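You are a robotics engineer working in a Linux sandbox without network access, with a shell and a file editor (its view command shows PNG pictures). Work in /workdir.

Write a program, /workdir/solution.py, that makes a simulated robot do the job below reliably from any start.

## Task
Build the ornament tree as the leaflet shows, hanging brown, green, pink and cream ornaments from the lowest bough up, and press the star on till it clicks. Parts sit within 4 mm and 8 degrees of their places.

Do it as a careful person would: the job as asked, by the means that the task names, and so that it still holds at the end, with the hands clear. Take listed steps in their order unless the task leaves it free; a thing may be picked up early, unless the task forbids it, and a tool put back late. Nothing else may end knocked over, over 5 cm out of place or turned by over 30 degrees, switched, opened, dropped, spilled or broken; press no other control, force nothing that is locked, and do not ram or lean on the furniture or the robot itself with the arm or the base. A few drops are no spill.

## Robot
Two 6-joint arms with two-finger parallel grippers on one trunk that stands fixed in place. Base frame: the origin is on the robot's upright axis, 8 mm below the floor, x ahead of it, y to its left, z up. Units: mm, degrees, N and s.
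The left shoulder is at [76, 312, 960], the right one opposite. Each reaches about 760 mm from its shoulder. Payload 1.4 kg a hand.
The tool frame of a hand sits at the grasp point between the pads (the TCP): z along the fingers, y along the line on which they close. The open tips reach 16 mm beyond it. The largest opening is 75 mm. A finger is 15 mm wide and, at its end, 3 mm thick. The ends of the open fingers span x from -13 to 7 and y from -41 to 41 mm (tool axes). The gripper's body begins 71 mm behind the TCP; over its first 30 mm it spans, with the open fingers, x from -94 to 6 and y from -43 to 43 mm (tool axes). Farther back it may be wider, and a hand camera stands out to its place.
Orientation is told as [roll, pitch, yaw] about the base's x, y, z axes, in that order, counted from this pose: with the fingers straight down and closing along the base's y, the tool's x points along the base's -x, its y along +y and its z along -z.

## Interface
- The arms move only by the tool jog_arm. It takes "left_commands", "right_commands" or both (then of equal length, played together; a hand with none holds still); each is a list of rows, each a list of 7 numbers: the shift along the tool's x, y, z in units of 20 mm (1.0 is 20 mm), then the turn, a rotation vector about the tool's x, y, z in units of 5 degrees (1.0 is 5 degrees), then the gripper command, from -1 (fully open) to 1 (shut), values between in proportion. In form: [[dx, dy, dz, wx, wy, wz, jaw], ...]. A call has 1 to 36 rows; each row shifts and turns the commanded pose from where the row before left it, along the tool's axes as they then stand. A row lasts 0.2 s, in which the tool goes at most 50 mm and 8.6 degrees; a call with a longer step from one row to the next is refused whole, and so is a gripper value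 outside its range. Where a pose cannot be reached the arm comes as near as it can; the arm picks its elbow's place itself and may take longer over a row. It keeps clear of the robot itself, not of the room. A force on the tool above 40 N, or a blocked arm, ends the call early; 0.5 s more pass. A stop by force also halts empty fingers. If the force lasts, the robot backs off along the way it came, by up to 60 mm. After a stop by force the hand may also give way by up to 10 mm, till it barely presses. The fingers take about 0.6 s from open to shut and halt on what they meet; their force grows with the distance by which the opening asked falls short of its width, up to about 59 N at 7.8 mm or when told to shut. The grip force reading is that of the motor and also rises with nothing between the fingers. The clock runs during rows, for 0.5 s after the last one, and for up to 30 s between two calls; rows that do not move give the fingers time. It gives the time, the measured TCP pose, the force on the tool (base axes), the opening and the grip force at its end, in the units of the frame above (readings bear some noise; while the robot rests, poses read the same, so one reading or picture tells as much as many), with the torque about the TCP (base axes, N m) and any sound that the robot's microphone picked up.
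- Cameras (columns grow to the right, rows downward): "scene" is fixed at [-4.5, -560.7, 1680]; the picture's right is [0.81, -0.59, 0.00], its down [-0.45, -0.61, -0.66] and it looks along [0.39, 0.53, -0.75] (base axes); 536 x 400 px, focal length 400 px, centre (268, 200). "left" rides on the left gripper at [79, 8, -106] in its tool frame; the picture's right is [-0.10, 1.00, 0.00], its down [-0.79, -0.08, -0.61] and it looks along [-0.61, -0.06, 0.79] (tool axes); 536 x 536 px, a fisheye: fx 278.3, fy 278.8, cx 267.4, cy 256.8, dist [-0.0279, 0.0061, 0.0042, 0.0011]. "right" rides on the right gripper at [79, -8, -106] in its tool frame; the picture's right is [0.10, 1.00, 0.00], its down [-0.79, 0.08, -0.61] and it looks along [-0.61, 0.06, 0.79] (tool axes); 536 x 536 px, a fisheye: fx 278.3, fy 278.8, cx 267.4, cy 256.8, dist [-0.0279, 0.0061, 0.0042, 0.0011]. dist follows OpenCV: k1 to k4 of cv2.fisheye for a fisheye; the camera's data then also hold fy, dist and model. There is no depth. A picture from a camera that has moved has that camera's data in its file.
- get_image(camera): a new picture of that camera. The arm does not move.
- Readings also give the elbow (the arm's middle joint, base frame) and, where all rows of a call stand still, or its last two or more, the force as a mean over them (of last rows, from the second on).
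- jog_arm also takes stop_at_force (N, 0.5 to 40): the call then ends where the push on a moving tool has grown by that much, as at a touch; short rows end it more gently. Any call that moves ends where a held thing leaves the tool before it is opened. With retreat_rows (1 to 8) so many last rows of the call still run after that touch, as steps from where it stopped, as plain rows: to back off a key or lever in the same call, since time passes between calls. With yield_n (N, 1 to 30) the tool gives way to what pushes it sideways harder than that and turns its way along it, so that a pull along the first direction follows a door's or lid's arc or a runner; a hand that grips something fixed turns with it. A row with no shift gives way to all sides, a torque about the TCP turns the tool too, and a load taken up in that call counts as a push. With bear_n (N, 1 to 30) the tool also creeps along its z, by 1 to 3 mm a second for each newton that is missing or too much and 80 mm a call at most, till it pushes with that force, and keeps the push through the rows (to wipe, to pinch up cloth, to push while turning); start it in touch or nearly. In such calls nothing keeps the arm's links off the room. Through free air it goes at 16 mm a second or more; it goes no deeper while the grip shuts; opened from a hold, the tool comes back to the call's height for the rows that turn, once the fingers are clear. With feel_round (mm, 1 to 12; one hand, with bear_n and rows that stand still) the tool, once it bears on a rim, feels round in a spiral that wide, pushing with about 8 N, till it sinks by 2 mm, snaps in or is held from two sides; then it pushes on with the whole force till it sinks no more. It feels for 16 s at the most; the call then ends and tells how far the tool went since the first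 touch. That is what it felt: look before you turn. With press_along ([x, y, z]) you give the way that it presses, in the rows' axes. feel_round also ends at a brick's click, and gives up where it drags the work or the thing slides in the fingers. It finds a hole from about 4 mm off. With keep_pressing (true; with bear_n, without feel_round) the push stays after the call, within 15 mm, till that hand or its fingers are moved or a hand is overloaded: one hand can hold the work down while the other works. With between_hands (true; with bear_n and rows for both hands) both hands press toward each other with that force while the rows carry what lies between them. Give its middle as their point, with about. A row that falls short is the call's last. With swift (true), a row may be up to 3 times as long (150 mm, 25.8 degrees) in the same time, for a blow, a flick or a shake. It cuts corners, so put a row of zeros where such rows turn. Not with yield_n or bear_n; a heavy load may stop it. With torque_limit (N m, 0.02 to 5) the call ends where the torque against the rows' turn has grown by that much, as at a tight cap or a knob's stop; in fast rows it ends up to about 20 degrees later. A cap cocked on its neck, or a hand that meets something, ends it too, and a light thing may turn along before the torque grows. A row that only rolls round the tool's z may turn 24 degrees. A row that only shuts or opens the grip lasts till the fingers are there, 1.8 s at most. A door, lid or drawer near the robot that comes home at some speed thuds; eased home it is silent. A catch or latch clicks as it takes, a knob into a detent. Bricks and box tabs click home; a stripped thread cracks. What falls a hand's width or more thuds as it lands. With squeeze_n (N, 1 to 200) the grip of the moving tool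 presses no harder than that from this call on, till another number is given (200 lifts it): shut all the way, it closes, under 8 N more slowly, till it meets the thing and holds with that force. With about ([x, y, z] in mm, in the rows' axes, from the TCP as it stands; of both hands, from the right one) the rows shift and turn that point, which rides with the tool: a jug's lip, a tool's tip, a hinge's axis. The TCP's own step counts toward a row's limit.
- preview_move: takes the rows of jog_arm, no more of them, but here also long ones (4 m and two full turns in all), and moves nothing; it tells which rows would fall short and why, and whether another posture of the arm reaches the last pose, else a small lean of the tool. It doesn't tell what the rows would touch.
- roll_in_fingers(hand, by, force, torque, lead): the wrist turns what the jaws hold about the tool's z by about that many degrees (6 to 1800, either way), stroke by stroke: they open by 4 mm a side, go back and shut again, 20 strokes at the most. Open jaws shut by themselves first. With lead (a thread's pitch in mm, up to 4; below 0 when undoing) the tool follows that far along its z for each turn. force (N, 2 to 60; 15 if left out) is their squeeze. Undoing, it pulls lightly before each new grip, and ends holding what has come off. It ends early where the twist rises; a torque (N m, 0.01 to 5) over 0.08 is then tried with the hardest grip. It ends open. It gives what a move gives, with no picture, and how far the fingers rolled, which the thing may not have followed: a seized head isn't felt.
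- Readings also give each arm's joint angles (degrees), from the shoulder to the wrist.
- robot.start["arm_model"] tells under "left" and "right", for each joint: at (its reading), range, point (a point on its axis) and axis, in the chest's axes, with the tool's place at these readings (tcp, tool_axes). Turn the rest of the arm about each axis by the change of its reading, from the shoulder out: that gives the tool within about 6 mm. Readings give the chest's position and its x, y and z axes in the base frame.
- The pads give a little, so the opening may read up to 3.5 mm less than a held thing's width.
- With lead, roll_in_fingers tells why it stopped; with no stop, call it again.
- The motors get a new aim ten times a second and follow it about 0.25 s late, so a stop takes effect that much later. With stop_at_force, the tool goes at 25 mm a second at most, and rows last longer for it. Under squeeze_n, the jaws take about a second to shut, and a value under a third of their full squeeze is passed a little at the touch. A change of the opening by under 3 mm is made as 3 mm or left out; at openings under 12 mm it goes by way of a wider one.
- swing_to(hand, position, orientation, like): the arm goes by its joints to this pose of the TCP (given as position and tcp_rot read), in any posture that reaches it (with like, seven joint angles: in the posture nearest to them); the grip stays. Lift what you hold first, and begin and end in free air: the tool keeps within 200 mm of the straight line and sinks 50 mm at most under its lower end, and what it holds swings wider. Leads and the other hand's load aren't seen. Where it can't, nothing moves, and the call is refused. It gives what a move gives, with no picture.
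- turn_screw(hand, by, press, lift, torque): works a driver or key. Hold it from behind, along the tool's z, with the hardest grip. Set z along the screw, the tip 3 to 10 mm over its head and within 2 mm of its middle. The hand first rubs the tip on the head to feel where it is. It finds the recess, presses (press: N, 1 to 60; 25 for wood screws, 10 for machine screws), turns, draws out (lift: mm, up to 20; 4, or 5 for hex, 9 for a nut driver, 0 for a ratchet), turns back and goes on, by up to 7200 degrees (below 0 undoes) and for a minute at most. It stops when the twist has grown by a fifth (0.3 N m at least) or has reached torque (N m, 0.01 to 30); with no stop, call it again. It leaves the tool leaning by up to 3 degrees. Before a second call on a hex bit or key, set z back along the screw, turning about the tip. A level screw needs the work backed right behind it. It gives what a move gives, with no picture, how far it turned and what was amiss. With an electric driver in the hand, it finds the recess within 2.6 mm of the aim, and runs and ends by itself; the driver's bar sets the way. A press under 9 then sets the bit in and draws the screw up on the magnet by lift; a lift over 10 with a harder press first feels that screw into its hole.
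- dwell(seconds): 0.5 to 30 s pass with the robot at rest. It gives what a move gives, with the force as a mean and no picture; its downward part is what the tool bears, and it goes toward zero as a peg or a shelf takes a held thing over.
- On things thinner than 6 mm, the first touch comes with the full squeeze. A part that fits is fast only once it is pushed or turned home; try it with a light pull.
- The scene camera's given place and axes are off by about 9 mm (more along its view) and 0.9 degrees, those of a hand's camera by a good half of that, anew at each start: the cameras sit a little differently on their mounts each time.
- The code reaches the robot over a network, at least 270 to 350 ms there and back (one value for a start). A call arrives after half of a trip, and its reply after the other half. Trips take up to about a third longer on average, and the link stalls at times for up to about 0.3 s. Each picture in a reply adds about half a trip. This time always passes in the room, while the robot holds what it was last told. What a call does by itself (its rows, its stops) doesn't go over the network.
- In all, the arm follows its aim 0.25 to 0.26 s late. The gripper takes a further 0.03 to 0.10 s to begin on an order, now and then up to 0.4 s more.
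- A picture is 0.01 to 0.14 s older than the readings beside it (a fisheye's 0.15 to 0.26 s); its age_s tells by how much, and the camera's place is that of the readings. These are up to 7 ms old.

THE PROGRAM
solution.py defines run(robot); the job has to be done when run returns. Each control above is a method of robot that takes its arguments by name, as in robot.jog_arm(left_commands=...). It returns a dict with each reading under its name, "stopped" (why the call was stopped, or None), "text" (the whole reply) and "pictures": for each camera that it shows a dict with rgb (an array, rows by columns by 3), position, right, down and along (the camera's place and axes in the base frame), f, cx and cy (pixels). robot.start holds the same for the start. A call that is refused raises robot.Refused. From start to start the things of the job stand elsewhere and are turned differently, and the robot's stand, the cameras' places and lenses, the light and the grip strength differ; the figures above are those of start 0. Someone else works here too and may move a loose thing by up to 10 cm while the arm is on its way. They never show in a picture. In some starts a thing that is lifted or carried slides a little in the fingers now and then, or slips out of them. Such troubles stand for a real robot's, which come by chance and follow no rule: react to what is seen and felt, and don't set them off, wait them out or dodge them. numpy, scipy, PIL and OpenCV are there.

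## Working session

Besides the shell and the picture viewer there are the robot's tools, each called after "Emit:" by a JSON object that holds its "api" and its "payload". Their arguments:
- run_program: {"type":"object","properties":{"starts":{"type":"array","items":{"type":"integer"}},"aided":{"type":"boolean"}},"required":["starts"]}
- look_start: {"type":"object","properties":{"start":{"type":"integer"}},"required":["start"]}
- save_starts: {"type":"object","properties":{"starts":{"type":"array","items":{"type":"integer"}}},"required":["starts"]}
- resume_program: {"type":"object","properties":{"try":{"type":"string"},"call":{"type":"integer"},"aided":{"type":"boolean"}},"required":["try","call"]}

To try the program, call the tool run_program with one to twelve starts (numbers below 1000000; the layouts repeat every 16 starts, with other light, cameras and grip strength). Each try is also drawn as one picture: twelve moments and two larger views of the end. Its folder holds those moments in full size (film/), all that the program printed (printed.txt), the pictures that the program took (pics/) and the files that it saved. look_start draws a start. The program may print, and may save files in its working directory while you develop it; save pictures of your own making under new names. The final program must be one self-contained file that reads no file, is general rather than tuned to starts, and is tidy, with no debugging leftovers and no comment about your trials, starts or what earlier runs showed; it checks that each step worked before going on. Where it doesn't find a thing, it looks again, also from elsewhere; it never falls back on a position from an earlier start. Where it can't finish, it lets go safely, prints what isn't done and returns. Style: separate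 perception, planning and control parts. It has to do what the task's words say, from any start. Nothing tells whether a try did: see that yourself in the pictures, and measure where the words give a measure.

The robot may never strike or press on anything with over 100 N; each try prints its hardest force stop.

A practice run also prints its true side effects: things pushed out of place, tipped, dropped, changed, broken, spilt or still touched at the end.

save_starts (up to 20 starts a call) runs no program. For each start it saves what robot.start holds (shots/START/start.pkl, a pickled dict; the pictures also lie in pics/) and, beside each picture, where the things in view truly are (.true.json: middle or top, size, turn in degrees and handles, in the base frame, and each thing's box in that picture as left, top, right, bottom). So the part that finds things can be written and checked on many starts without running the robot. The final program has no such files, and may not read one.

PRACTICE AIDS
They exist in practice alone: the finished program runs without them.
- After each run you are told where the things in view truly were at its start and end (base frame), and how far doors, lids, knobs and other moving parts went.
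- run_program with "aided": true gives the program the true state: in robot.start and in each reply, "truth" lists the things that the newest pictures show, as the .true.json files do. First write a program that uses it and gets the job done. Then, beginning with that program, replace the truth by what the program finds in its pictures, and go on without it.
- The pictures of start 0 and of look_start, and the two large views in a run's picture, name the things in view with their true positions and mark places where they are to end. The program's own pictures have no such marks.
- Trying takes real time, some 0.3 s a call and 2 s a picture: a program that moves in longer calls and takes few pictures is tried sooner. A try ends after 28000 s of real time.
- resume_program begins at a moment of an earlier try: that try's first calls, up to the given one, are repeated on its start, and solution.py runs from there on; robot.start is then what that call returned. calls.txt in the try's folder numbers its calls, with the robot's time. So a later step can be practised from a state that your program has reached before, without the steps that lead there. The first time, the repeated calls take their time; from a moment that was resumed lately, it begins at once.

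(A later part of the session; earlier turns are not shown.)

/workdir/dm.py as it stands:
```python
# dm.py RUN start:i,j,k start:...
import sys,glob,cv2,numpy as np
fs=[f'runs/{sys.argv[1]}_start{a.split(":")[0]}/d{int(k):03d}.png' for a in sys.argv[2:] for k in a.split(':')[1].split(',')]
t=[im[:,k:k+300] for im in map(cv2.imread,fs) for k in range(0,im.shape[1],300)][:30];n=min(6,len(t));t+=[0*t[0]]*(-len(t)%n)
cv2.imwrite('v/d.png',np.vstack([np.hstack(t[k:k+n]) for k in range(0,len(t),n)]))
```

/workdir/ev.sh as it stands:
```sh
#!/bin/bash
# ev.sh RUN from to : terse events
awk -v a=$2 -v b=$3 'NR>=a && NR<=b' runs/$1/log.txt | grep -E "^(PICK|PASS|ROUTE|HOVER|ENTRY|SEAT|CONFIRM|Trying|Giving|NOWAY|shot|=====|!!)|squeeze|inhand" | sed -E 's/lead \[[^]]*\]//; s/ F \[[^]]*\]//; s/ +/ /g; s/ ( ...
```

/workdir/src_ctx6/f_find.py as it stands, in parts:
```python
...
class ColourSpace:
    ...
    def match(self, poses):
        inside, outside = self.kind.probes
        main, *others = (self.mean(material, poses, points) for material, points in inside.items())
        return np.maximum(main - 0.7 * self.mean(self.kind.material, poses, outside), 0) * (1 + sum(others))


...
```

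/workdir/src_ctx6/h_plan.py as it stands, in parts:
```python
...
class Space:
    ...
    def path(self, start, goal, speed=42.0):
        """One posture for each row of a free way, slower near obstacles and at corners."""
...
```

```bash
cd /workdir && f() { sed -n $2p runs/027_start$1/log.txt | grep -v -E "rivals|limb|^shot" | sed -E 's/ +/ /g' | cut -c1-130; echo; }; f 36 150,172; f 36 378,398; f 36 860,1020; f 39 150,168; f 42 152,170
```

```text
 inhand [-0.2 0. -0.1 0.1 0.2 -0. ] discord [ 0.5 -0.2 0.1]
HOVER [ 0.7 -0.6 3.1 0.3 -0.4 0.1]
 380 r n2 [ 366.6 309.8 1014.1] lead [ 0.2 -0.1 0.9 0.5 -0.1 0.3] F [-1. -1. -0.] w 10.9 
 382 r n1 [ 366.5 310. 1012.3] lead [ 0.2 -0.2 1.4 0.3 0. 0.4] F [-0. 1. 0.] w 10.9 
 384 r n6 [ 364.3 305.8 1003.3] lead [-1.1 1. -9. -1.2 0.3 0.1] F [1. 0. 2.] w 10.9 
 385 r n3 [ 365.5 308.6 1010.3] lead [ 1. 1.1 3.3 0.4 0. -0. ] F [-2. -4. -0.] w 10.9 
 386 r n2 [ 369.1 310.9 1015.6] lead [ 1.3 0.3 -0.1 0.3 0.1 0.1] F [-2. -4. -0.] w 10.9 
 387 r n1 [ 370.1 310.6 1011.8] lead [ 0.5 -0. 1.3 0.6 0.1 0.3] F [-1. 0. 0.] w 10.9 
 389 r n6 [366.6 307.1 996.3] lead [-0. -0.1 -2.1 -0. -0.3 0.1] F [1. 3. 1.] w 10.9 
PECK [3. 0. 0.]
 397 r n35 [369.6 310.2 979. ] lead [ 0.1 -0.5 -3.1 -0.4 0.2 -0.1] F [-1. -2. -0.] w 10.9 
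 inhand [ 0.2 0. -0.5 -0.3 -0.1 -0.3] discord [ 1.5 -0.9 -0.8]
ENTRY [ 0.3 0.5 -13. -0.4 -0.1 0. ]
 400 r n1 [369.7 310.1 978.5] lead [ 0. -0.4 -2.6 -0.3 0. -0.1] F [-0. -2. 1.] w 19.0 
 407 r n24 {'squeeze_n': 5, 'stop_at_force': 12} [369.2 310.3 841.3] lead [ 0.8 -0.1 1.4 0.3 -0. -0.1] F [-1. -2. 2.] w 19.0 
SEAT [-0.3 0.1 3.9 0.3 0.1 0.4]
 408 r n1 [369.8 311. 842.5] lead [ 0.2 -0.8 0.2 0.3 -0. -0.1] F [ 1. 1. -1.] w 22.9 
 410 r n6 [338.9 278.6 841.6] lead [ 0.5 -0.4 2. 0.3 -0. -0.3] F [ 2. 3. -3.] w 22.9 
 trip 4 1 top 1104.0 

 inhand [ 0. 0. -0. -0.1 0. -0. ] discord [ 0.5 -0.9 0.6]
HOVER [ 2.2 -0.5 -0.1 -0.2 0.2 -0.4]
 778 r n3 [ 340.4 351.9 1014.4] lead [ 1.6 -1. 0.8 0.4 0. 0.1] F [-2. -4. -0.] w 10.9 
 779 r n1 [ 341.1 352.2 1012.5] lead [ 1.4 -1.4 1. 0.6 0.1 0.1] F [ 1. 1. -0.] w 10.9 
 781 r n6 [ 339.9 348.4 1000.8] lead [-0.8 -1.2 -6.6 -1. 0.5 0.3] F [1. 2. 3.] w 10.9 
 783 r n3 [ 341.4 350.5 1009.7] lead [ 1.1 -0.3 3.3 0.4 0.1 0.1] F [ 0. 1. -1.] w 10.9 
 784 r n1 [ 343.4 352.3 1014.7] lead [ 1.8 -0.8 0.5 0.2 0.2 0.2] F [-1. -3. -1.] w 10.9 
 785 r n1 [ 344.2 351.8 1013.3] lead [ 1.5 -0.7 0. 0.1 0.2 0.3] F [ 1. 2. -0.] w 10.9 
 787 r n6 [341.3 349.5 995.3] lead [ 1.1 -1.4 -2. -0. -0.2 -0. ] F [3. 3. 0.] w 10.9 
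PECK [3. 0. 0.]
 795 r n35 [345. 352. 979.7] lead [ 0.4 -1.3 -5.5 -0.8 0.7 -0. ] F [-2. -3. 1.] w 10.9 
 inhand [ 0.1 -0.1 0.3 0.9 -0.3 0.2] discord [ 3.4 0.3 -2.6]
ENTRY [ 1.3 0.7 -11.5 0.7 0.1 0.6]
 798 r n1 [344.8 351.9 977.8] lead [ 0.7 -1.2 -3.6 -0.6 0.4 0. ] F [-1. -3. 2.] w 19.0 
 803 r n17 {'squeeze_n': 5, 'stop_at_force': 12} [345.7 352.7 887. ] lead [ 0.9 -1.4 0.7 0.5 -0.2 -0.1] F [-1. -5. 2.] w 19.0 
SEAT [ 0.6 0.8 3.3 -0.4 0.3 0.3]
 804 r n1 [345.5 352.7 887. ] lead [ 1. -1.4 0.7 0.3 0. -0. ] F [-0. -1. 1.] w 22.9 

 inhand [ 3.5 -0.1 2.4 -0.4 0.6 -0.1] discord [3. 0.1 0.1]
HOVER [ 1.3 -4.1 0.1 0.8 -0.2 0.7]
 1664 r n2 [ 344.5 351.7 1018.2] lead [ 1. -1.1 1.2 0.3 -0. -0. ] F [1. 1. 0.] w 10.9 
 inhand [-0. -0. -0. 0.3 0. 0.1] discord [0.4 0.1 0.2]
HOVER [-0.6 -1. 2.3 -0.2 -0.2 -0.1]
 1668 r n2 [ 343.9 350. 1013.9] lead [ 0.9 -0.5 -0.2 -0.1 -0.1 -0.1] F [1. 3. 0.] w 10.9 
 1669 r n1 [ 343.5 350.1 1011.8] lead [ 1.2 -0.2 0.9 0.2 -0. -0.1] F [-1. -0. 1.] w 10.9 
 1671 r n6 [341.7 347.3 999.3] lead [ 0.1 0.2 -4.7 -0.5 0.2 -0.2] F [2. 3. 2.] w 10.9 
 1679 r n35 [343.1 351.2 986.4] lead [ 1.6 -1.1 -10.8 -1.5 1.3 -0.8] F [1. 0. 3.] w 10.9 
 inhand [-0. -0. 0.3 0.5 0. 0. ] discord [-0.5 1.5 -3. ]
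ENTRY [ 0.5 0.4 -3.7 1.1 -0.5 0.5]
Trying again: the shortest bough did not go onto the post.
 1685 r n10 [ 344.2 350.8 1020. ] lead [ 0.8 -0.4 1.4 0.1 0.2 -0.4] F [ 1. 0. -1.] w 10.9 
 1688 l n8 [ 364.1 364.1 1116.4] lead [ 1. -1.4 -0.7 0.3 -0.3 -0.6] F [0. 0. 1.] w 35.9 
 inhand [ 0. 0.1 0.3 0.8 -0.4 0.1] discord [1.4 1. 0.5]
HOVER [-2.9 0.6 1.5 -1.5 0.3 -0.5]
 1693 r n2 [ 342.2 351.5 1020.7] lead [ 0. -0.4 2.2 0.3 -0.2 -0.4] F [ 1. 0. -2.] w 10.9 
 inhand [-0.1 -0. -0. -0. 0. 0. ] discord [-1. 0.4 -0. ]
HOVER [-1.6 0.2 0.8 0.3 -0.5 0.1]
 1697 r n2 [ 340.4 352. 1016. ] lead [ 0.2 -0.7 -0.3 0.1 -0.4 -0.3] F [-1. -4. 2.] w 10.9 
 1698 r n1 [ 341.1 351.3 1014.3] lead [-0.4 -0.2 -0.3 0.1 -0.1 -0.3] F [-0. 1. 2.] w 10.9 
 1700 r n6 [ 338.1 346.8 1002.5] lead [-1.8 0.9 -8.8 -0.9 0.7 0.3] F [ 1. -0. 4.] w 10.9 
 1701 r n4 [ 340.7 350.7 1012.6] lead [-0.5 0.7 0.7 0. -0.1 -0. ] F [-0. 0. -3.] w 10.9 
 1702 r n1 [ 342.1 352. 1015.5] lead [ 1. 0.4 -1.3 -0. -0. -0.2] F [-1. -3. -0.] w 10.9 
 1703 r n1 [ 343.7 351.8 1014.8] lead [ 0.5 0.4 -2. -0.1 -0.1 -0.3] F [-2. -3. 0.] w 10.9 
 1705 r n6 [339.6 348.8 996.4] lead [ 0.7 -0.5 -4.4 -0.6 0. -0.1] F [ 1. -0. 1.] w 10.9 
PECK [3. 0. 0.]
 1713 r n35 [342.6 352.3 988.8] lead [ 1. -0.9 -15.1 -2.1 1.8 -0.7] F [0. 0. 2.] w 10.9 
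 inhand [ 0. -0. 0.1 -0.1 -0.1 -0.1] discord [ 0.3 0.3 -1.6]
ENTRY [ 0.5 1.2 -0.9 0.7 -1.1 0.6]
Trying again: the shortest bough did not go onto the post.
 1719 r n10 [ 340.7 351.9 1018.3] lead [ 0.4 -0. 1.3 -0.1 0.3 -0.4] F [ 1. 3. -1.] w 10.9 
 1722 l n14 [ 425.1 316.1 1085.2] lead [-0.5 -1. -1.3 0.3 0. -0.5] F [-0. 0. 0.] w 35.9 
 inhand [-0.1 -0. -0.8 -0.6 0.5 -0. ] discord [-0.4 0.7 -1.2]
HOVER [0.2 0.2 2.3 0.7 0.4 0.1]
 1729 r n2 [ 340.8 352.5 1019.8] lead [ 0.5 -0.3 2. 0.3 -0.1 -0.3] F [ 0. 2. -1.] w 10.9 
 inhand [-0. 0. -0. -0.2 -0. -0. ] discord [ 0.8 -0.2 0.3]
HOVER [ 0.9 -0.6 0.9 0.7 -0.5 0.2]
 1733 r n2 [ 341.1 351.9 1016.6] lead [ 1.1 -0.2 -1.8 0.5 -0. -0.1] F [-0. 0. 1.] w 10.9 
 1734 r n1 [ 342.7 351.5 1012.1] lead [-0.1 0. 0. 0.2 0. 0. ] F [-1. -1. 3.] w 10.9 
 1736 r n7 [ 337.1 346.9 1002.4] lead [ 0. 0.7 -9.8 -1.5 0.9 0. ] F [0. 0. 2.] w 10.9 
 1738 r n5 [ 340.3 351.9 1011.2] lead [ 1.3 -0.1 1.7 0.3 0.2 -0.3] F [-2. -7. -0.] w 10.9 
 1740 r n2 [ 345.9 351.5 1015.5] lead [ 0. 0.2 -1. 0.1 0.2 -0.3] F [-2. -4. -0.] w 10.9 
 1740 r n1 [ 345.4 351.7 1014.8] lead [-0.3 0.3 -2.2 -0.1 0.2 -0.3] F [-2. -3. 1.] w 10.9 
 1742 r n1 [ 344.4 352.2 1012.9] lead [ 0.1 -0.1 -1.7 -0.1 0.2 -0.4] F [-0. -1. 1.] w 10.9 
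 1744 r n7 [340.2 348.1 995.4] lead [ 0.4 -0.5 -4.6 -0.3 0.3 -0.4] F [ 0. -1. 3.] w 10.9 
PECK [3. 0. 0.]
 1752 r n35 [344.6 352.4 989. ] lead [ -0.1 -1.1 -15.8 -2.1 1.8 -0.5] F [-2. -5. 3.] w 10.9 
 inhand [-0.1 -0.1 0.1 0.3 0. 0. ] discord [ 1.9 -0.4 -2.4]
ENTRY [ 0.8 0.9 -0.8 1.1 -0.9 0.2]
Trying again: the shortest bough did not go onto the post.
 1758 r n9 [ 342. 351.9 1019.7] lead [-0.1 -0.2 -0.6 -0.1 0.4 -0.5] F [ 4. 7. -3.] w 10.9 
Trying again: the shortest bough keeps catching.
 1759 r n5 [ 342.2 352.1 1018.9] lead [-0.3 -0.4 0.2 0. 0.4 -0.5] F [ 2. 3. -2.] w 10.9 
 1764 l n18 [ 222.6 429.4 1100. ] lead [ 0.3 -0.2 -0.1 -0. -0.2 0. ] F [ 1. -0. 2.] w 35.9 
 trip 3 0 top 1207.0 load
 1772 r n36 [ 583.2 -437. 1137. ] lead [-1.4 -2.4 -3.9 -0.3 0.3 -0.5] F [-1. 0. -0.] w 10.9 
 1776 r n18 [525.2 -80.4 896.8] lead [-1.7 -0.9 -1.3 -0.6 0.2 -0.3] F [ 0. -0. 1.] w 10.9 
 trip 3 0 top 1100.0 
 1783 l n29 [ 518. -115.8 983. ] lead [-1.1 -0.2 -1.2 0.1 -0.2 -0. ] F [-0. 2. -0.] w 35.9 
 inhand [ 0.1 0.1 0.5 -0.9 0.1 -0.2] discord [ 1.4 2. -1.8]
 trip 3 0 top 1126.0 
 1792 l n26 [ 361.5 241.6 1020.7] lead [ 1.1 -0.7 -0. 0.3 -0.4 -0.2] F [-2. 1. -0.] w 35.9 
 1795 l n9 [ 316.9 250.7 1008.7] lead [ 1.3 -0.9 -0.3 0.1 -0.2 -0.4] F [-1. 3. -1.] w 35.9 
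 trip 3 0 top 1009.0 
 1798 l n12 [248.5 243.9 998.5] lead [ 0.4 -0.7 -1.7 -0.2 -0.2 -0.4] F [ 1. -1. 0.] w 35.9 
 trip 3 0 top 1040.0 
 1804 l n20 [ 420.3 223.8 1038.2] lead [ 1.2 -1.4 0.1 0. -0.3 0.2] F [ 0. -0. 1.] w 35.9 
===== shortest bough 1803.7 336 18:59:14
ROUTE right 0.0
 1822 l n14 [ 223.8 429.1 1102.5] lead [ 0.8 -0.3 -1.3 0. -0. -0.6] F [ 0. -1. -0.] w 35.9 
 trip 3 0 top 1090.0 load
 1828 r n28 [ 340.7 350.9 1017.7] lead [-1. 0.6 0.7 0.3 -0.2 0. ] F [-1. -3. 0.] w 10.9 
 1833 l n18 [ 381.3 350.1 1103.5] lead [ 1.3 -1.9 -1. -0.1 -0.3 -0.5] F [1. 1. 0.] w 35.9 
 inhand [-0. -0. -0.3 1.4 -0. 0.2] discord [-0.7 2.7 -0.7]
HOVER [ 0.1 1.3 3. -0.5 -0.5 0.2]
 1838 r n2 [ 341.1 352.4 1021.9] lead [-1.4 0.3 -0.5 -0.3 -0.2 -0.1] F [-2. -2. -0.] w 10.9 
 inhand [ 0.1 0. 0.1 -0.1 -0.2 -0. ] discord [ 0.7 -0.3 -0.2]
HOVER [ 0.2 -0.7 -1.5 -0.5 0.1 -0.3]
 1843 r n3 [ 340.3 351.5 1012. ] lead [-0.4 0.4 -0.1 0. 0.2 -0.5] F [-1. -3. -0.] w 10.9 
 1845 r n6 [ 338.7 348.9 1000.6] lead [-1.1 0.2 -7.2 -0.5 0.5 0.1] F [2. 2. 2.] w 10.9 
 1847 r n4 [ 339.9 352.7 1009.9] lead [ 1. -0.7 2.2 -0. 0.2 -0.1] F [ 1. -0. -4.] w 10.9 
 1848 r n2 [ 345. 351.2 1012.3] lead [ 0.3 -0.2 2.3 0.1 0.1 -0.1] F [-0. 1. -2.] w 10.9 
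 1850 r n6 [341.5 348.4 999.1] lead [-0.2 -0. -3.2 -0.3 0.5 -0.2] F [2. 3. 2.] w 10.9 
PECK [3. 0. 0.]
 1858 r n35 [343.3 352.3 989.3] lead [ 0.8 -1.3 -12.5 -1.8 1.6 -0.2] F [0. 1. 3.] w 10.9 
 inhand [-0.2 -0.1 0.1 0.1 0.1 0. ] discord [ 0.6 0.1 -1.1]
ENTRY [ 1.2 0.7 -1.1 0.9 -0.8 0. ]
Trying again: the shortest bough did not go onto the post.
 1864 r n9 [ 341.8 351.8 1021.8] lead [-0.3 -0.4 0.9 0. 0.2 -0.4] F [ 1. 2. -1.] w 10.9 
 1868 l n16 [ 411.2 361. 1095.4] lead [ 0.6 -1.3 -0.7 0.3 -0.1 -0. ] F [-2. 1. -3.] w 35.9 
 inhand [ 0. 0.1 0.2 -0.3 0.1 -0.1] discord [0.3 1.4 0.4]
HOVER [-0.9 -0.6 -0.5 0.1 0.2 -0.2]
 1874 r n2 [ 341.1 350.8 1019.4] lead [-0.4 0.1 2.8 0.2 0. -0.2] F [1. 2. 0.] w 10.9 
 inhand [-0. 0. -0. -0.1 0. 0. ] discord [-0.1 -0.1 -0. ]
HOVER [-0.2 0.5 1.8 0.3 -0.2 0.2]
 1878 r n2 [ 340.7 351.1 1016.6] lead [-0.2 0.3 -0.6 0.3 -0.1 0.1] F [ 1. -1. 1.] w 10.9 
 1879 r n1 [ 340. 351.7 1014.3] lead [ 0.6 -0.2 -0.7 0.2 -0. 0.1] F [1. 0. 1.] w 10.9 
 1880 r n1 [ 341.3 351.4 1012.5] lead [-0.2 -0.3 0.3 -0. 0.1 -0.2] F [-0. 0. 1.] w 10.9 
 1882 r n6 [ 338.5 346. 1001.6] lead [-1.7 1.3 -7.7 -1.3 0.8 0.2] F [ 3. 6. -0.] w 10.9 
 1884 r n4 [ 341.5 350.1 1008.1] lead [-0.7 1. 5.4 0.7 -0.2 0. ] F [ 2. 5. -2.] w 10.9 
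 1885 r n2 [ 343.2 352.2 1019.9] lead [ 0.6 -1. -6.8 -0.8 0.2 -0.2] F [-3. -6. -0.] w 10.9 
 1886 r n1 [ 343.6 352. 1015.2] lead [-0. -0.4 0. 0.1 0.1 -0.1] F [-2. -4. 1.] w 10.9 
 1887 r n1 [ 344.3 351.2 1014.2] lead [-0.5 -0.1 -0.4 0.1 0.2 -0.1] F [-1. 1. -0.] w 10.9 
 1889 r n6 [339.6 347.4 996.8] lead [ 0. 0.1 -3.5 -0.1 0.3 0. ] F [2. 3. 1.] w 10.9 
PECK [3. 0. 0.]
 1897 r n35 [342.4 351.7 981.2] lead [ 0.7 -1. -6.2 -0.9 0.5 -0.2] F [2. 2. 1.] w 10.9 
 inhand [-0.1 -0.1 -0. -0.3 -0.2 0. ] discord [ 0.8 0.2 -0.9]
ENTRY [ 0.2 0.2 -11.1 -0.5 0.5 -0.1]
 1901 r n1 [343.2 351.3 979.6] lead [ 0. -0.6 -4.6 -0.4 0.5 -0.2] F [-0. -0. 1.] w 19.0 
SEAT [ 0.8 -0.3 0.9 -0.5 0.1 0. ]
 1902 r n1 [343.4 351.3 976.8] lead [-0.2 -0.6 -1.8 -0.2 0.3 -0.2] F [-1. -0. 1.] w 22.9 
 1906 r n14 [331.3 247.2 977. ] lead [-0.2 -0.3 2.5 0.2 0.1 -0. ] F [ 1. 3. -1.] w 22.9 
 1912 r n28 [ 216.4 -431. 1105. ] lead [-1. 0.2 1.5 0.1 0.2 -0. ] F [ 1. 0. -0.] w 22.9 
 1915 l n9 [ 429.5 400.7 1049.9] lead [-0.1 -2.3 -0.5 -0.1 -0.1 -0.3] F [2. 0. 1.] w 35.9 
 1919 l n14 [ 434.7 296.6 1079.1] lead [ 0.6 -1.2 -0.6 0.5 -0.4 -0.5] F [1. 0. 2.] w 35.9 

 376 r n2 [ 508.7 118.9 1008.3] lead [ 0.8 0.1 0.9 0.5 -0.1 -0. ] F [-1. -1. 0.] w 11.1 
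 inhand [ 0. 0. 0.1 -0.1 -0.1 0. ] discord [ 0.8 -1.6 -0.4]
HOVER [ 1.4 -0.6 -0.2 -0. 0.2 0.3]
 379 r n3 [510.4 119. 999.6] lead [ 0.4 -0.5 1.4 0.8 -0.2 0.2] F [-2. -2. 1.] w 11.1 
 381 r n6 [507. 115.5 990.5] lead [-0.1 0.1 -7.5 -1.7 1. -0.3] F [-1. -2. 4.] w 11.1 
 383 r n4 [509.7 118.3 998.8] lead [ 0.7 -0.5 2.7 0.4 -0.4 -0.2] F [ 0. -0. -2.] w 11.1 
 384 r n1 [ 513.5 118.4 1002.8] lead [ 0.3 -0.5 -0. -0.1 -0.2 -0.2] F [-2. -2. 1.] w 11.1 
 385 r n1 [ 513.3 118.6 1000.2] lead [ 0.2 -0.7 0.7 0.3 0. -0.2] F [ 0. -1. 0.] w 11.1 
 387 r n6 [509.9 115.5 982.1] lead [-0.3 -0.1 0.2 0.2 -0.3 -0.5] F [2. 2. 0.] w 11.1 
PECK [3. 0. 0.]
 395 r n35 [512.2 118.2 967. ] lead [ 0.9 -0.7 -1.5 -0.7 0.3 0.2] F [-4. -2. 2.] w 11.1 
 inhand [-0.2 0.1 0.2 0.2 0.2 -0. ] discord [ 1.6 -1.7 -1. ]
ENTRY [ 0.2 -0.6 -12.4 -0.2 0.5 0. ]
 398 r n1 [512.6 118.4 965.5] lead [ 0.5 -0.9 -0.1 -0.2 0.2 -0.1] F [1. 0. 1.] w 19.1 
 405 r n25 {'squeeze_n': 5, 'stop_at_force': 12} [510.9 119.7 830.5] lead [ 1.6 -2.1 -1. 0.5 -0.1 -0.2] F [-1. -2. 2.] w 19.1 

HOVER [-3. -1.1 2.7 1. -2.5 0.4]
 397 r n2 [ 446.9 219.3 1018.9] lead [-0.8 0.5 0.8 0.2 -0.6 0.1] F [0. 1. 1.] w 11.0 
 inhand [-0.1 -0. 0.2 0.3 -0.2 0. ] discord [-0.2 0.2 -0.3]
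HOVER [-1.7 0.2 -1. -0.2 0.1 0.1]
 401 r n3 [ 444.8 219.3 1010.1] lead [-0.4 0.7 0.7 0.1 -0.5 0.1] F [-0. 0. 1.] w 11.0 
 403 r n6 [ 441.7 219.8 1001.6] lead [-0.8 2.3 -9.6 -1.3 1. -0. ] F [4. 3. 2.] w 11.0 
 404 r n3 [ 444.9 219.4 1007.8] lead [-0.1 0.7 2.8 0.3 -0.2 -0. ] F [ 0. 0. -2.] w 11.0 
 405 r n1 [ 447.4 219.5 1010.6] lead [ 0.8 0.8 2.1 0.5 0. -0. ] F [ 2. 4. -1.] w 11.0 
 407 r n6 [445.4 220.8 992.3] lead [-0.7 0.4 1.2 0. -0.6 -0.1] F [-1. -2. 1.] w 11.0 
PECK [3. 0. 0.]
 415 r n35 [447.4 220.7 976.5] lead [ 1.7 -0.5 -0.8 -0.1 -0.1 -0.9] F [ 0. -0. 1.] w 11.0 
 inhand [-0.4 -0.1 0.1 -0. -0. 0.1] discord [ 1.5 -1.8 0.6]
ENTRY [ 0.5 -0.4 -13.6 -0.1 0.9 0.7]
 419 r n1 [448. 220.2 974.7] lead [ 1. -0.2 1.2 0. -0.4 -0.2] F [-1. -3. 0.] w 19.2 
 425 r n24 {'squeeze_n': 5, 'stop_at_force': 12} [446.6 220.7 841.6] lead [ 1.5 0.7 0.2 0.4 -0.1 0.1] F [-2. -2. 1.] w 19.2 
```

```bash
cd /workdir && cat > t47.py <<'E'
import glob,re,sys,pickle,numpy as np,os
for d in sorted(sum((glob.glob(f'runs/{r}_start*') for r in sys.argv[1:]),[])):
    out=[];last=None;hand=''
    for l in open(d+'/log.txt'):
        if l.startswith('====='):
            k=re.match(r'===== ([a-z ]+) ',l).group(1)
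            k={'trunk':'T','bead':'b','longest bough':'B1','long bough':'B2','short bough':'B3','shortest bough':'B4','star':'S'}.get(k)
            if k and k!=last: out.append(' '+k+':')
            last=k
        if l.startswith('ROUTE') and last and out[-1].endswith(':'): out.append(l[6])
        if l.startswith('PECK'): out.append('p')
        if l.startswith('ENTRY'):
            v=np.array(l[l.index('[')+1:l.index(']')].split(),float);out.append('%d,'%round(-v[2]))
    y=[]
    for k in (1,2,4,6,8,10,12,13,14,17):
        if os.path.exists(f'{d}/w{k}.pkl'):
            s=pickle.load(open(f'{d}/w{k}.pkl','rb'))['stand'];y.append('%.0f'%(np.degrees(np.arctan2(s[1,0],s[0,0]))%90))
    print(d[5:8],d[14:],''.join(out),'|',' '.join(y))
E
python3 t47.py 023 024 027
```

```text
023 24  T:r12, B1:r13, b:r13, B2:r12, b:l14, B3:r12, b:l11, B4: | 11 11 11 11 12 13 14 13
023 25  T:r13, B1:r12, | 42 39
023 26  T:l12, B1:r9, b:l13, B2:r10, b:r10, B3:r8, b:r13, B4:r13, S:l12, | 30 31 31 31 32 32 32 32 31 31
023 27  T:l10, B1:l9, b:r15, B2:r12, b:r11, B3:r12, b:r13, B4:r13, | 70 69 69 70 70 75 73 75
023 29  T:l11, B1:r3,11, b:l16, B2:r15, b:r14, B3:r11, b:r16, B4:r11, S: | 45 44 44 41 44 44 43 44 43
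023 30  T:l12, B1:r12, b:r13, B2:r10, b:l11, B3:r13, b:r17, B4:r9, S:l0,10, | 24 25 26 26 27 27 27 25 25 25
023 31  T:l13, B1:r16, | 10 7
023 34  T:l12, B1:r0,0,1,9, b:l13, B2:r11, b:l14, B3:r2,8, b:l14, B4:r7, S:r0,10, | 1 1 1 1 1 2 2 3 3 3
023 60  T:r12, B1:r14, b:r17, B2:r13, b:l13, B3:r14, b:l0,11, B4:r13, S:r0,8, | 69 68 69 67 69 70 70 70 72 71
024 35  T:l17, B1:r10, b:r10, B2:r12, b:r15, B3:r13, b:r13, B4:r11, S:r13, | 71 70 71 70 70 69 69 69 68 68
024 37  T:l12, B1:r14, b:r14, B2:r11, b:l12, B3:r12, b:r16, B4:r10, S:r3,14, | 6 5 5 5 5 4 4 4 3 4
024 40  T:l-15,-17,12, B1:r10, b:r14, B2:r11, b:l12, B3:r13, b:l10, B4:r12, S:r12, | 12 13 12 12 12 12 13 13 14 15
024 41  T:r14, B1:r10, b:r11, B2:r11, b:r13, B3:r11, b:r14, B4:r11, S:r11, | 42 43 43 44 44 44 45 45 45 45
024 43  T:l13, B1:l12, b:r14, B2:r8, b:r14, B3:r12, b:r11, B4:r8, S:r12, | 66 69 69 69 69 70 70 70 72 71
024 45  T:l13, B1:r14, b:l12, B2:r9, b:r15, B3:r12, b:r15, B4:r13, S:l | 44 42 42 41 42 42 42 42 43
024 47  T:l12, B1:r14, b:r12, B2:r15, b:l13, B3:r12, b:l12, B4:r12, S:l12, | 11 12 13 12 12 14 15 15 15 16
024 50  T:l11, B1:r10, b:l2,14, B2:r10, b:l11, B3:r14, b:l11, B4: | 2 2 2 2 2 2 1 2
027 32  T:l14, B1:r7, b:l12, B2:r14, b:l16, B3:r13, | 23 23 23 24 24 22
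027 33  T:l17, B1:r13, b:r12, B2:r13, b:r14, B3:r10, b:r14, B4:r11, S:r15, | 72 72 72 72 72 71 71 71 69 70
027 36  T:l12, B1:rp13, b:l9, B2:rp12, b:l11, B3:r12, b:l12, B4:r4,p1,p1,p1,p11, S:r12, | 87 88 88 88 88 89 89 89 89 89
027 38  T:r14, B1:r11, b:r16, B2:r10, b:r13, B3:r14, b:l12, B4:r6, S:r12, | 21 21 22 19 20 19 19 19 20 20
027 39  T:l12, B1:rp12, b:r13, B2:r14, b:r14, B3:r15, b:l13, B4:r13, S:r14, | 77 77 77 75 75 75 75 76 75 75
027 42  T:l14, B1:rp14, b:r4,12, B2:r13, b:l16, B3:r10, b:r2,2,2,p14, B4:r2,2,11, S:l11, | 29 30 31 34 36 36 39 42 46 46
027 46  T:l12, B1:r12, b:r14, B2:r13, b:l11, B3:r14, b:r12, B4:r2,12, S:r14, | 24 24 24 26 25 27 27 27 28 27
027 61  T:r12, B1:r12, b:l11, B2:r10, b:r16, B3:r14, b:r14, B4:r12, S:l1,9, | 45 45 45 45 45 44 44 45 44 44
027 66  T:l12, B1:r10, b:l14, B2:r9, b:l13, B3:r15, b:l12, B4:r1,10, S:r0,15, | 1 1 1 2 4 6 5 8 9 9
027 76  T:l16, B1: | 69
```

```bash
cd /workdir && cat > sl.sh <<'E'
#!/bin/bash
sed -n $2p runs/$1/log.txt | grep -v -E "limb" | sed -E 's/ +/ /g' | cut -c1-${3:-130}; echo
E
chmod +x sl.sh; ./sl.sh 027_start33 1090,1128; ./sl.sh 027_start39 895,912; ./sl.sh 027_start46 1070,1120
```

```text
 rivals [0.72 0.72 0.72] [-0.2 -0.4 0.9 -0.4 0.2 -0.5]
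CONFIRM True
===== star 2071.1 377 19:01:02
 trip 3 0 top 1156.0 
 2081 l n29 [488.1 473.7 820.4] lead [-6. -0.8 0.8 0.3 -0.1 0.4] F [ 1. -0. 0.] w 55.5 
 2086 l n15 [493.5 439.5 821.9] lead [ 3.2 -0.1 1.2 -0.1 0. -0.4] F [-1. -2. -1.] w 55.5 
shot 121 examine 0.85 gold0.86
 rivals [0.85 0.85] [-0.5 -0.3 2.2 -1.9 -3.1 -1. ]
PICK 1 -4.7 0 11.0 [20.] [ -3. 8. -41.] [0.94 0.35 0. ] [ 0.29 -0.77 0.57]
 2095 l n1 [493.9 439.4 822.3] lead [ 2.8 0. 0.8 -0.1 0. -0.4] F [ 0. -0. -1.] w 31.5 
 trip 3 0 top 930.0 
 2101 l n28 [406.7 458.3 801.7] lead [ 1.8 0.4 0.3 -0.2 0.3 -0.7] F [ 0. -0. 1.] w 31.5 
shot 122 take 0.90 gold0.92 hole0.79
 rivals [0.87] [ 2.6 1.4 1.4 0.1 0.4 -0.3]
!!2104 l n6 [411.7 458.6 766.8] lead [0. 0. 0. 0. 0. 0.] F [-3. -1. 5.] w 31.7 stopped in row 6 (left hand): the force on the tool
Trying again: the left arm was held up on its way.
===== star 2104.4 384 19:01:29
 trip 3 0 top 831.0 
 2109 l n19 [427.3 532.3 831.7] lead [ 0.9 1.7 -0.6 -0.1 -0.2 0.2] F [-1. -1. 1.] w 31.5 
 trip 3 0 top 832.0 
 2113 l n11 [484.4 512.7 801.1] lead [ 0.9 0.7 -1.9 0.1 -0.1 0.1] F [-4. -1. 1.] w 31.5 
shot 123 examine 0.83 gold0.84
 rivals [0.83 0.83] [-3.6 4.9 -2.4 1.1 4.1 5.7]
PICK 1 -6.4 0 11.0 [20.] [ -3. 11. -43.] [0.96 0.3 0. ] [ 0.29 -0.92 0.27]
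 2119 l n1 [484.5 512.8 801.2] lead [ 0.8 0.6 -2. 0.2 -0.1 0.1] F [-3. -1. 1.] w 31.5 
 2122 l n13 [400.2 457.2 801.3] lead [ 2.4 2.4 -0.5 0.1 -0.2 -0.1] F [ 1. 1. -1.] w 31.5 
shot 124 take 0.88 gold0.92 hole0.69
 rivals [0.83] [ 3.4 -0.4 1.2 0.1 0.4 -0.2]
 2125 l n6 [407. 457.8 761.1] lead [ 2.7 0.4 -2.2 0. 0.2 0.1] F [-1. -0. 1.] w 31.5 
 2126 l n1 [406.8 456. 759.2] lead [ 3.2 0.8 -1.5 -0.1 0. 0.3] F [ 1. 2. -0.] w 31.5 
 2127 l n1 {'squeeze_n': 200.0} [407.1 455.4 759.2] lead [ 2.9 1.3 -1.5 -0.2 -0.1 -0. ] F [-2. -0. 1.] w 18.6 
 2129 l n7 [406.2 455.9 801.2] lead [ 1.7 2.6 0.7 -0. -0.4 0. ] F [-1. -0. -1.] w 18.6 
PASS -3.4 [10.] [-6. 0. 6.] [0. 1. 0.] [ 0.96 0. -0.27]
 2137 l n29 [536.9 97.8 962.5] lead [ 0.6 0.5 -0.8 -0.1 -0.2 -0.1] F [0. 0. 1.] w 18.6 
 2140 r n1 [ 222.8 -432.5 1102.1] lead [-2.9 -0.3 0.8 0.3 0.6 0. ] F [0. 0. 1.] w 29.6 
 2145 r n21 [ 475. 36.7 1018.6] lead [-3.5 -0. -0.1 0.5 0.6 0.2] F [-0. -0. 1.] w 29.6 
 rivals [0.86 0.5 0.51 0.36 0.86] [-0.7 1.5 0. 0.6 -0.9 0.5]
 rivals [0.86] [ 0.1 0.1 0. 0. -0. 0. ]
shot 125 hand_over 0.90 gold0.92 hole0.79 | 0.73 grey0.76

 1690 r n20 [622. -73.5 864.5] lead [-1.1 3.8 -0.4 0.4 0. -0.2] F [ 1. -0. 0.] w 23.0 
 1693 r n8 [ 631.4 -132.5 843.3] lead [-1.4 2.8 -0.4 0.5 0.1 0. ] F [ 8. 0. -2.] w 23.0 
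shot 96 examine 0.65 cream0.64 wood0.55 wire0.67
 rivals [0.62 0.63 0.4 0.63 0.63 0.63 0.39 0.63] [-0.4 1.2 -0.6 0.7 -0.7 4.5]
PICK 1 -2.8 0 11.0 [44.] [4. 1. 4.] [ 0.37 -0.93 -0.07] [-0.73 -0.24 -0.63]
 1698 l n1 [ 220. 430. 1103.6] lead [-2.2 0.9 -2. -0.1 -0.2 0.2] F [-0. 0. -2.] w 54.9 
 1703 r n20 [ 220.3 -430. 1100.8] lead [-0.4 2.9 -0.9 0. 0.3 0.1] F [ 1. 1. -3.] w 23.0 
 trip 4 1 top 1104.0 
 1712 l n36 [611.5 -63. 841.2] lead [ 1.4 2.4 -1. -0.1 0.3 0.3] F [-8. 4. 0.] w 54.9 
 1715 l n7 [585.7 -44.4 818.6] lead [ 1.6 2.1 -0.1 -0.2 0. 0.3] F [ 5. -2. -1.] w 54.9 
shot 97 take 0.60 cream0.54 wood0.22 wire0.75
 rivals [0.53] [ 0.8 1.5 2.5 -0.1 0.1 -0.5]
!!1717 l n6 [590.4 -45. 784.3] lead [-1.1 4.4 -6.6 0. 0.4 0.3] F [ 1. -2. 3.] w 54.9 the left forearm leant on something, up to 6 
!!1720 l n1 {'squeeze_n': 4.0} [591.5 -49.9 786.9] lead [-2.1 9.2 -9.2 1.6 1.4 1.1] F [-8. 2. 6.] w 31.3 the left forearm leant on
!!1723 l n7 [591. -51.2 802. ] lead [0. 0. 0. 0. 0. 0.] F [ 9. -3. 1.] w 10.5 stopped in row 3 (left hand): the held thing left th
Trying again: the cream drop slipped out of the left hand.
 1724 l n1 [592. -50.8 803.1] lead [-0.9 -0.4 -1.1 0.1 0.1 -0.1] F [-3. 1. 1.] w 21.4 
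===== cream drop 1723.8 316 18:56:02

===== star 2047.9 390 19:02:51
 2056 l n19 [307.7 407. 815.2] lead [-2.8 0.3 -0.5 0. 0.4 0.2] F [0. 0. 0.] w 55.0 
 2060 l n15 [301.8 428.5 810.8] lead [-3. -1. 0.8 0.1 0.1 0.2] F [-2. -0. 1.] w 55.0 
shot 117 examine 0.84 gold0.85
 rivals [0.85 0.84] [-1.1 -0.8 0.6 -2.4 2.4 0.4]
PICK 1 -5.5 0 11.0 [20.] [ 0. 12. -39.] [ 1. -0.02 0. ] [-0.02 -1. -0.04]
 2070 l n1 [301.2 429.2 810.9] lead [-2.4 -1.7 0.7 0.1 0.1 0.1] F [ 0. -1. -0.] w 29.9 
 2072 l n10 [216. 421.5 819.2] lead [-1.4 -0.2 0.8 -0. 0. -0.2] F [ 2. 0. -0.] w 29.9 
shot 118 take 0.87 gold0.89
 rivals [0.88] [ 2.8 0. 0.4 0. 0.1 -0. ]
 2075 l n6 [219.6 422.4 776.4] lead [-1.4 -0.6 -0.8 -0.3 0.1 0.1] F [0. 1. 1.] w 29.9 
 2076 l n1 [219.7 422.4 774.6] lead [-1.3 -0.9 -0.2 0. -0. -0. ] F [-0. 0. -1.] w 29.9 
 2078 l n1 {'squeeze_n': 200.0} [213.6 420.7 776.9] lead [ 4.9 0.9 -2.4 0.2 -1.7 0.2] F [-1. -1. 4.] w 0.0 
 2079 l n1 [217.8 422.3 775.2] lead [ 0.6 -0.8 -0.8 -0.1 -0.4 -0.1] F [-1. -1. 1.] w 31.1 
 2081 l n6 [220.8 422.7 817.9] lead [-1.5 0. 1.4 -0.3 0.1 0.2] F [ 0. 1. -1.] w 31.1 
Trying again: the left hand missed the star.
===== star 2080.8 397 19:03:18
 2084 l n9 [325.8 423. 802. ] lead [-2.4 -0.8 0.8 0. 0.2 -0.2] F [-1. -1. -0.] w 31.1 
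 2087 l n11 [288.3 432.6 854.6] lead [-2.3 -1.1 0.4 0.2 -0. 0.4] F [ 2. 1. -1.] w 31.1 
shot 119 examine 0.90 gold0.90
 rivals [0.48 0.9 ] [ -1. -10.1 2.3 4. -22.9 -4.7]
PICK 1 -10.6 0 11.0 [50.] [ 6. 10. -1.] [ 0.59 -0. -0.81] [-0.32 -0.92 -0.23]
 2092 l n1 [288.6 432.1 855.4] lead [-2.7 -0.6 -0.4 0.3 -0.1 0.2] F [-1. -1. -0.] w 61.0 
 2095 l n13 [242.9 423.5 816.5] lead [-2.3 -1.5 0.8 -0. -0.1 0.1] F [-0. -1. -0.] w 61.0 
shot 120 take 0.85 gold0.86
 rivals [0.85] [ 0.8 0.6 0.1 0.1 -0.1 0. ]
 2098 l n6 [251.4 413.7 776.4] lead [-2.5 0.2 -1.5 0.7 0.7 -0.2] F [2. 1. 2.] w 61.2 
 2099 l n1 [252.6 412.4 774.9] lead [-3.9 2.8 -1.7 1.4 0.9 -0.3] F [-2. -3. 3.] w 61.2 
 2100 l n1 [252.6 412.7 774.7] lead [-1. 1.9 -0.4 0.5 0.3 -0.1] F [ 2. -0. 0.] w 61.2 
 2105 l n1 {'squeeze_n': 7.0} [245.3 413.4 775.4] lead [ 6.4 1.2 -1. -0.3 -1.9 0.1] F [1. 2. 5.] w 0.0 
 2107 l n1 [248.9 416. 773.8] lead [ 2.7 -1.5 0.5 -0.7 -0.8 -0.2] F [ 0. -1. 4.] w 61.0 
 2109 l n6 [244.9 429.1 815.1] lead [-0.1 -3.4 2.4 -1. -0.8 0.3] F [ 0. -1. -2.] w 61.2 
Trying again: the left hand missed the star.
===== star 2109.0 401 19:03:40
 2111 l n7 [298.7 407.5 842.4] lead [ 1.7 -0.3 -1.5 -0.4 -0.1 -0.2] F [-0. 1. -0.] w 61.2 
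 2115 l n11 [315.4 411.3 806.9] lead [ 2. 0.5 0.2 -0.1 0.1 0.1] F [-1. -0. -0.] w 61.2 
shot 121 examine 0.24 gold0.24
 rivals [0.01 0.24] [-31.4 11.3 21.5 -43.3 0.1 -34. ]
 2120 l n13 [ 225.1 427.4 1102.3] lead [ 0.8 3.4 -0.4 -0.5 0.1 -0.4] F [ 1. -0. -1.] w 61.2 
 2122 r n2 [ 214.6 -429.5 1101.9] lead [ 0.4 -2.9 -0.9 -0.2 -0.5 -0.1] F [-2. -0. -2.] w 55.2 
 2123 l n1 [ 224.7 427.3 1102.6] lead [ 1.2 3.5 -0.7 -0.6 0.2 -0.1] F [1. 1. 2.] w 75.0 
 2125 l n7 [ 296. 396.2 1056.1] lead [ 2.1 1.5 -0.3 -0.5 -0. -0.1] F [-3. -1. -3.] w 75.0 
 2128 l n11 [ 427.5 387.9 1065.6] lead [ 1.3 2.7 -0.5 -0.2 0.1 0.3] F [-2. -0. -2.] w 75.0 
 2131 l n7 [ 465.8 269.3 1093. ] lead [ 0.2 3.8 0.3 -0.5 -0.1 0.1] F [-2. 1. -0.] w 75.0 
 2135 l n13 [ 406.5 282.3 1057.8] lead [ 0.9 2.2 1.4 -0.6 0.2 -0.4] F [ 2. -1. 2.] w 75.0 
 2138 l n8 [ 358.4 388.9 1092. ] lead [ 0.8 1.8 0.1 -0.4 -0.1 -0. ] F [1. 0. 2.] w 75.0 
 2142 l n11 [ 422.1 405.6 1081.9] lead [ 0.8 3.3 -0.1 -0.4 0.2 -0.3] F [ 0. -0. -1.] w 75.0 
 2145 l n10 [ 355.2 175.7 1068.6] lead [ 1.1 4.9 2. -0.3 -0.2 0. ] F [2. 0. 1.] w 75.0 
 2149 l n11 [ 378.1 -47. 1088.1] lead [ 0.8 2.1 1.8 -0.2 -0.3 -0.3] F [ 0. -0. 1.] w 75.0 
 2154 l n18 [ 397.6 90.7 1069. ] lead [-0.9 2.3 1.8 -0.7 0.2 0.1] F [-4. 3. -4.] w 75.0 
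 2159 l n20 [ 433. 30.5 1076.7] lead [ 0.1 2.7 4. -0.5 -0.1 0.1] F [ 6. -3. 3.] w 75.0 
```

```bash
cd /workdir && python3 dm.py 027 33:121,122,123,124 46:117,118,119,120,121,122,123 39:96,97,98,99; ./ev.sh 027_start46 1130 1170 | head -12; ./ev.sh 027_start39 912 940 | head
```

```text
shot 122 examine 0.80 gold0.81
PICK 1 -12.4 0 11.0 [50.] [-3. 13. -4.] [ 0.59 -0. 0.81] [ 0.04 -1. -0.03]
shot 123 take 0.64 gold0.65
 2240 l n1 {'squeeze_n': 7.0} [202.7 430.3 759.9] w 53.8 
PASS -5.5 [20.] [ 10. -1. -34.] [-0.13 -0.99 0. ] [-0.99 0.13 0.05]
shot 124 hand_over 0.84 gold0.84 | 0.33
 inhand [-0.2 -2.3 -0.8 -0.4 0.1 -0.2] discord [ 0.1 -1.4 -0.3]
shot 125 hand_over 0.87 gold0.88 hole0.75 | 0.48
 inhand [-0.2 0.1 0.3 0.2 -0.3 0.2] discord [-0.5 1.3 0.3]
 2277 r n1 {'squeeze_n': 200.0} [ 335.7 -71.2 1056.3] w 19.1 
ROUTE right 0.0
===== cream drop 1723.8 316 18:56:02
```

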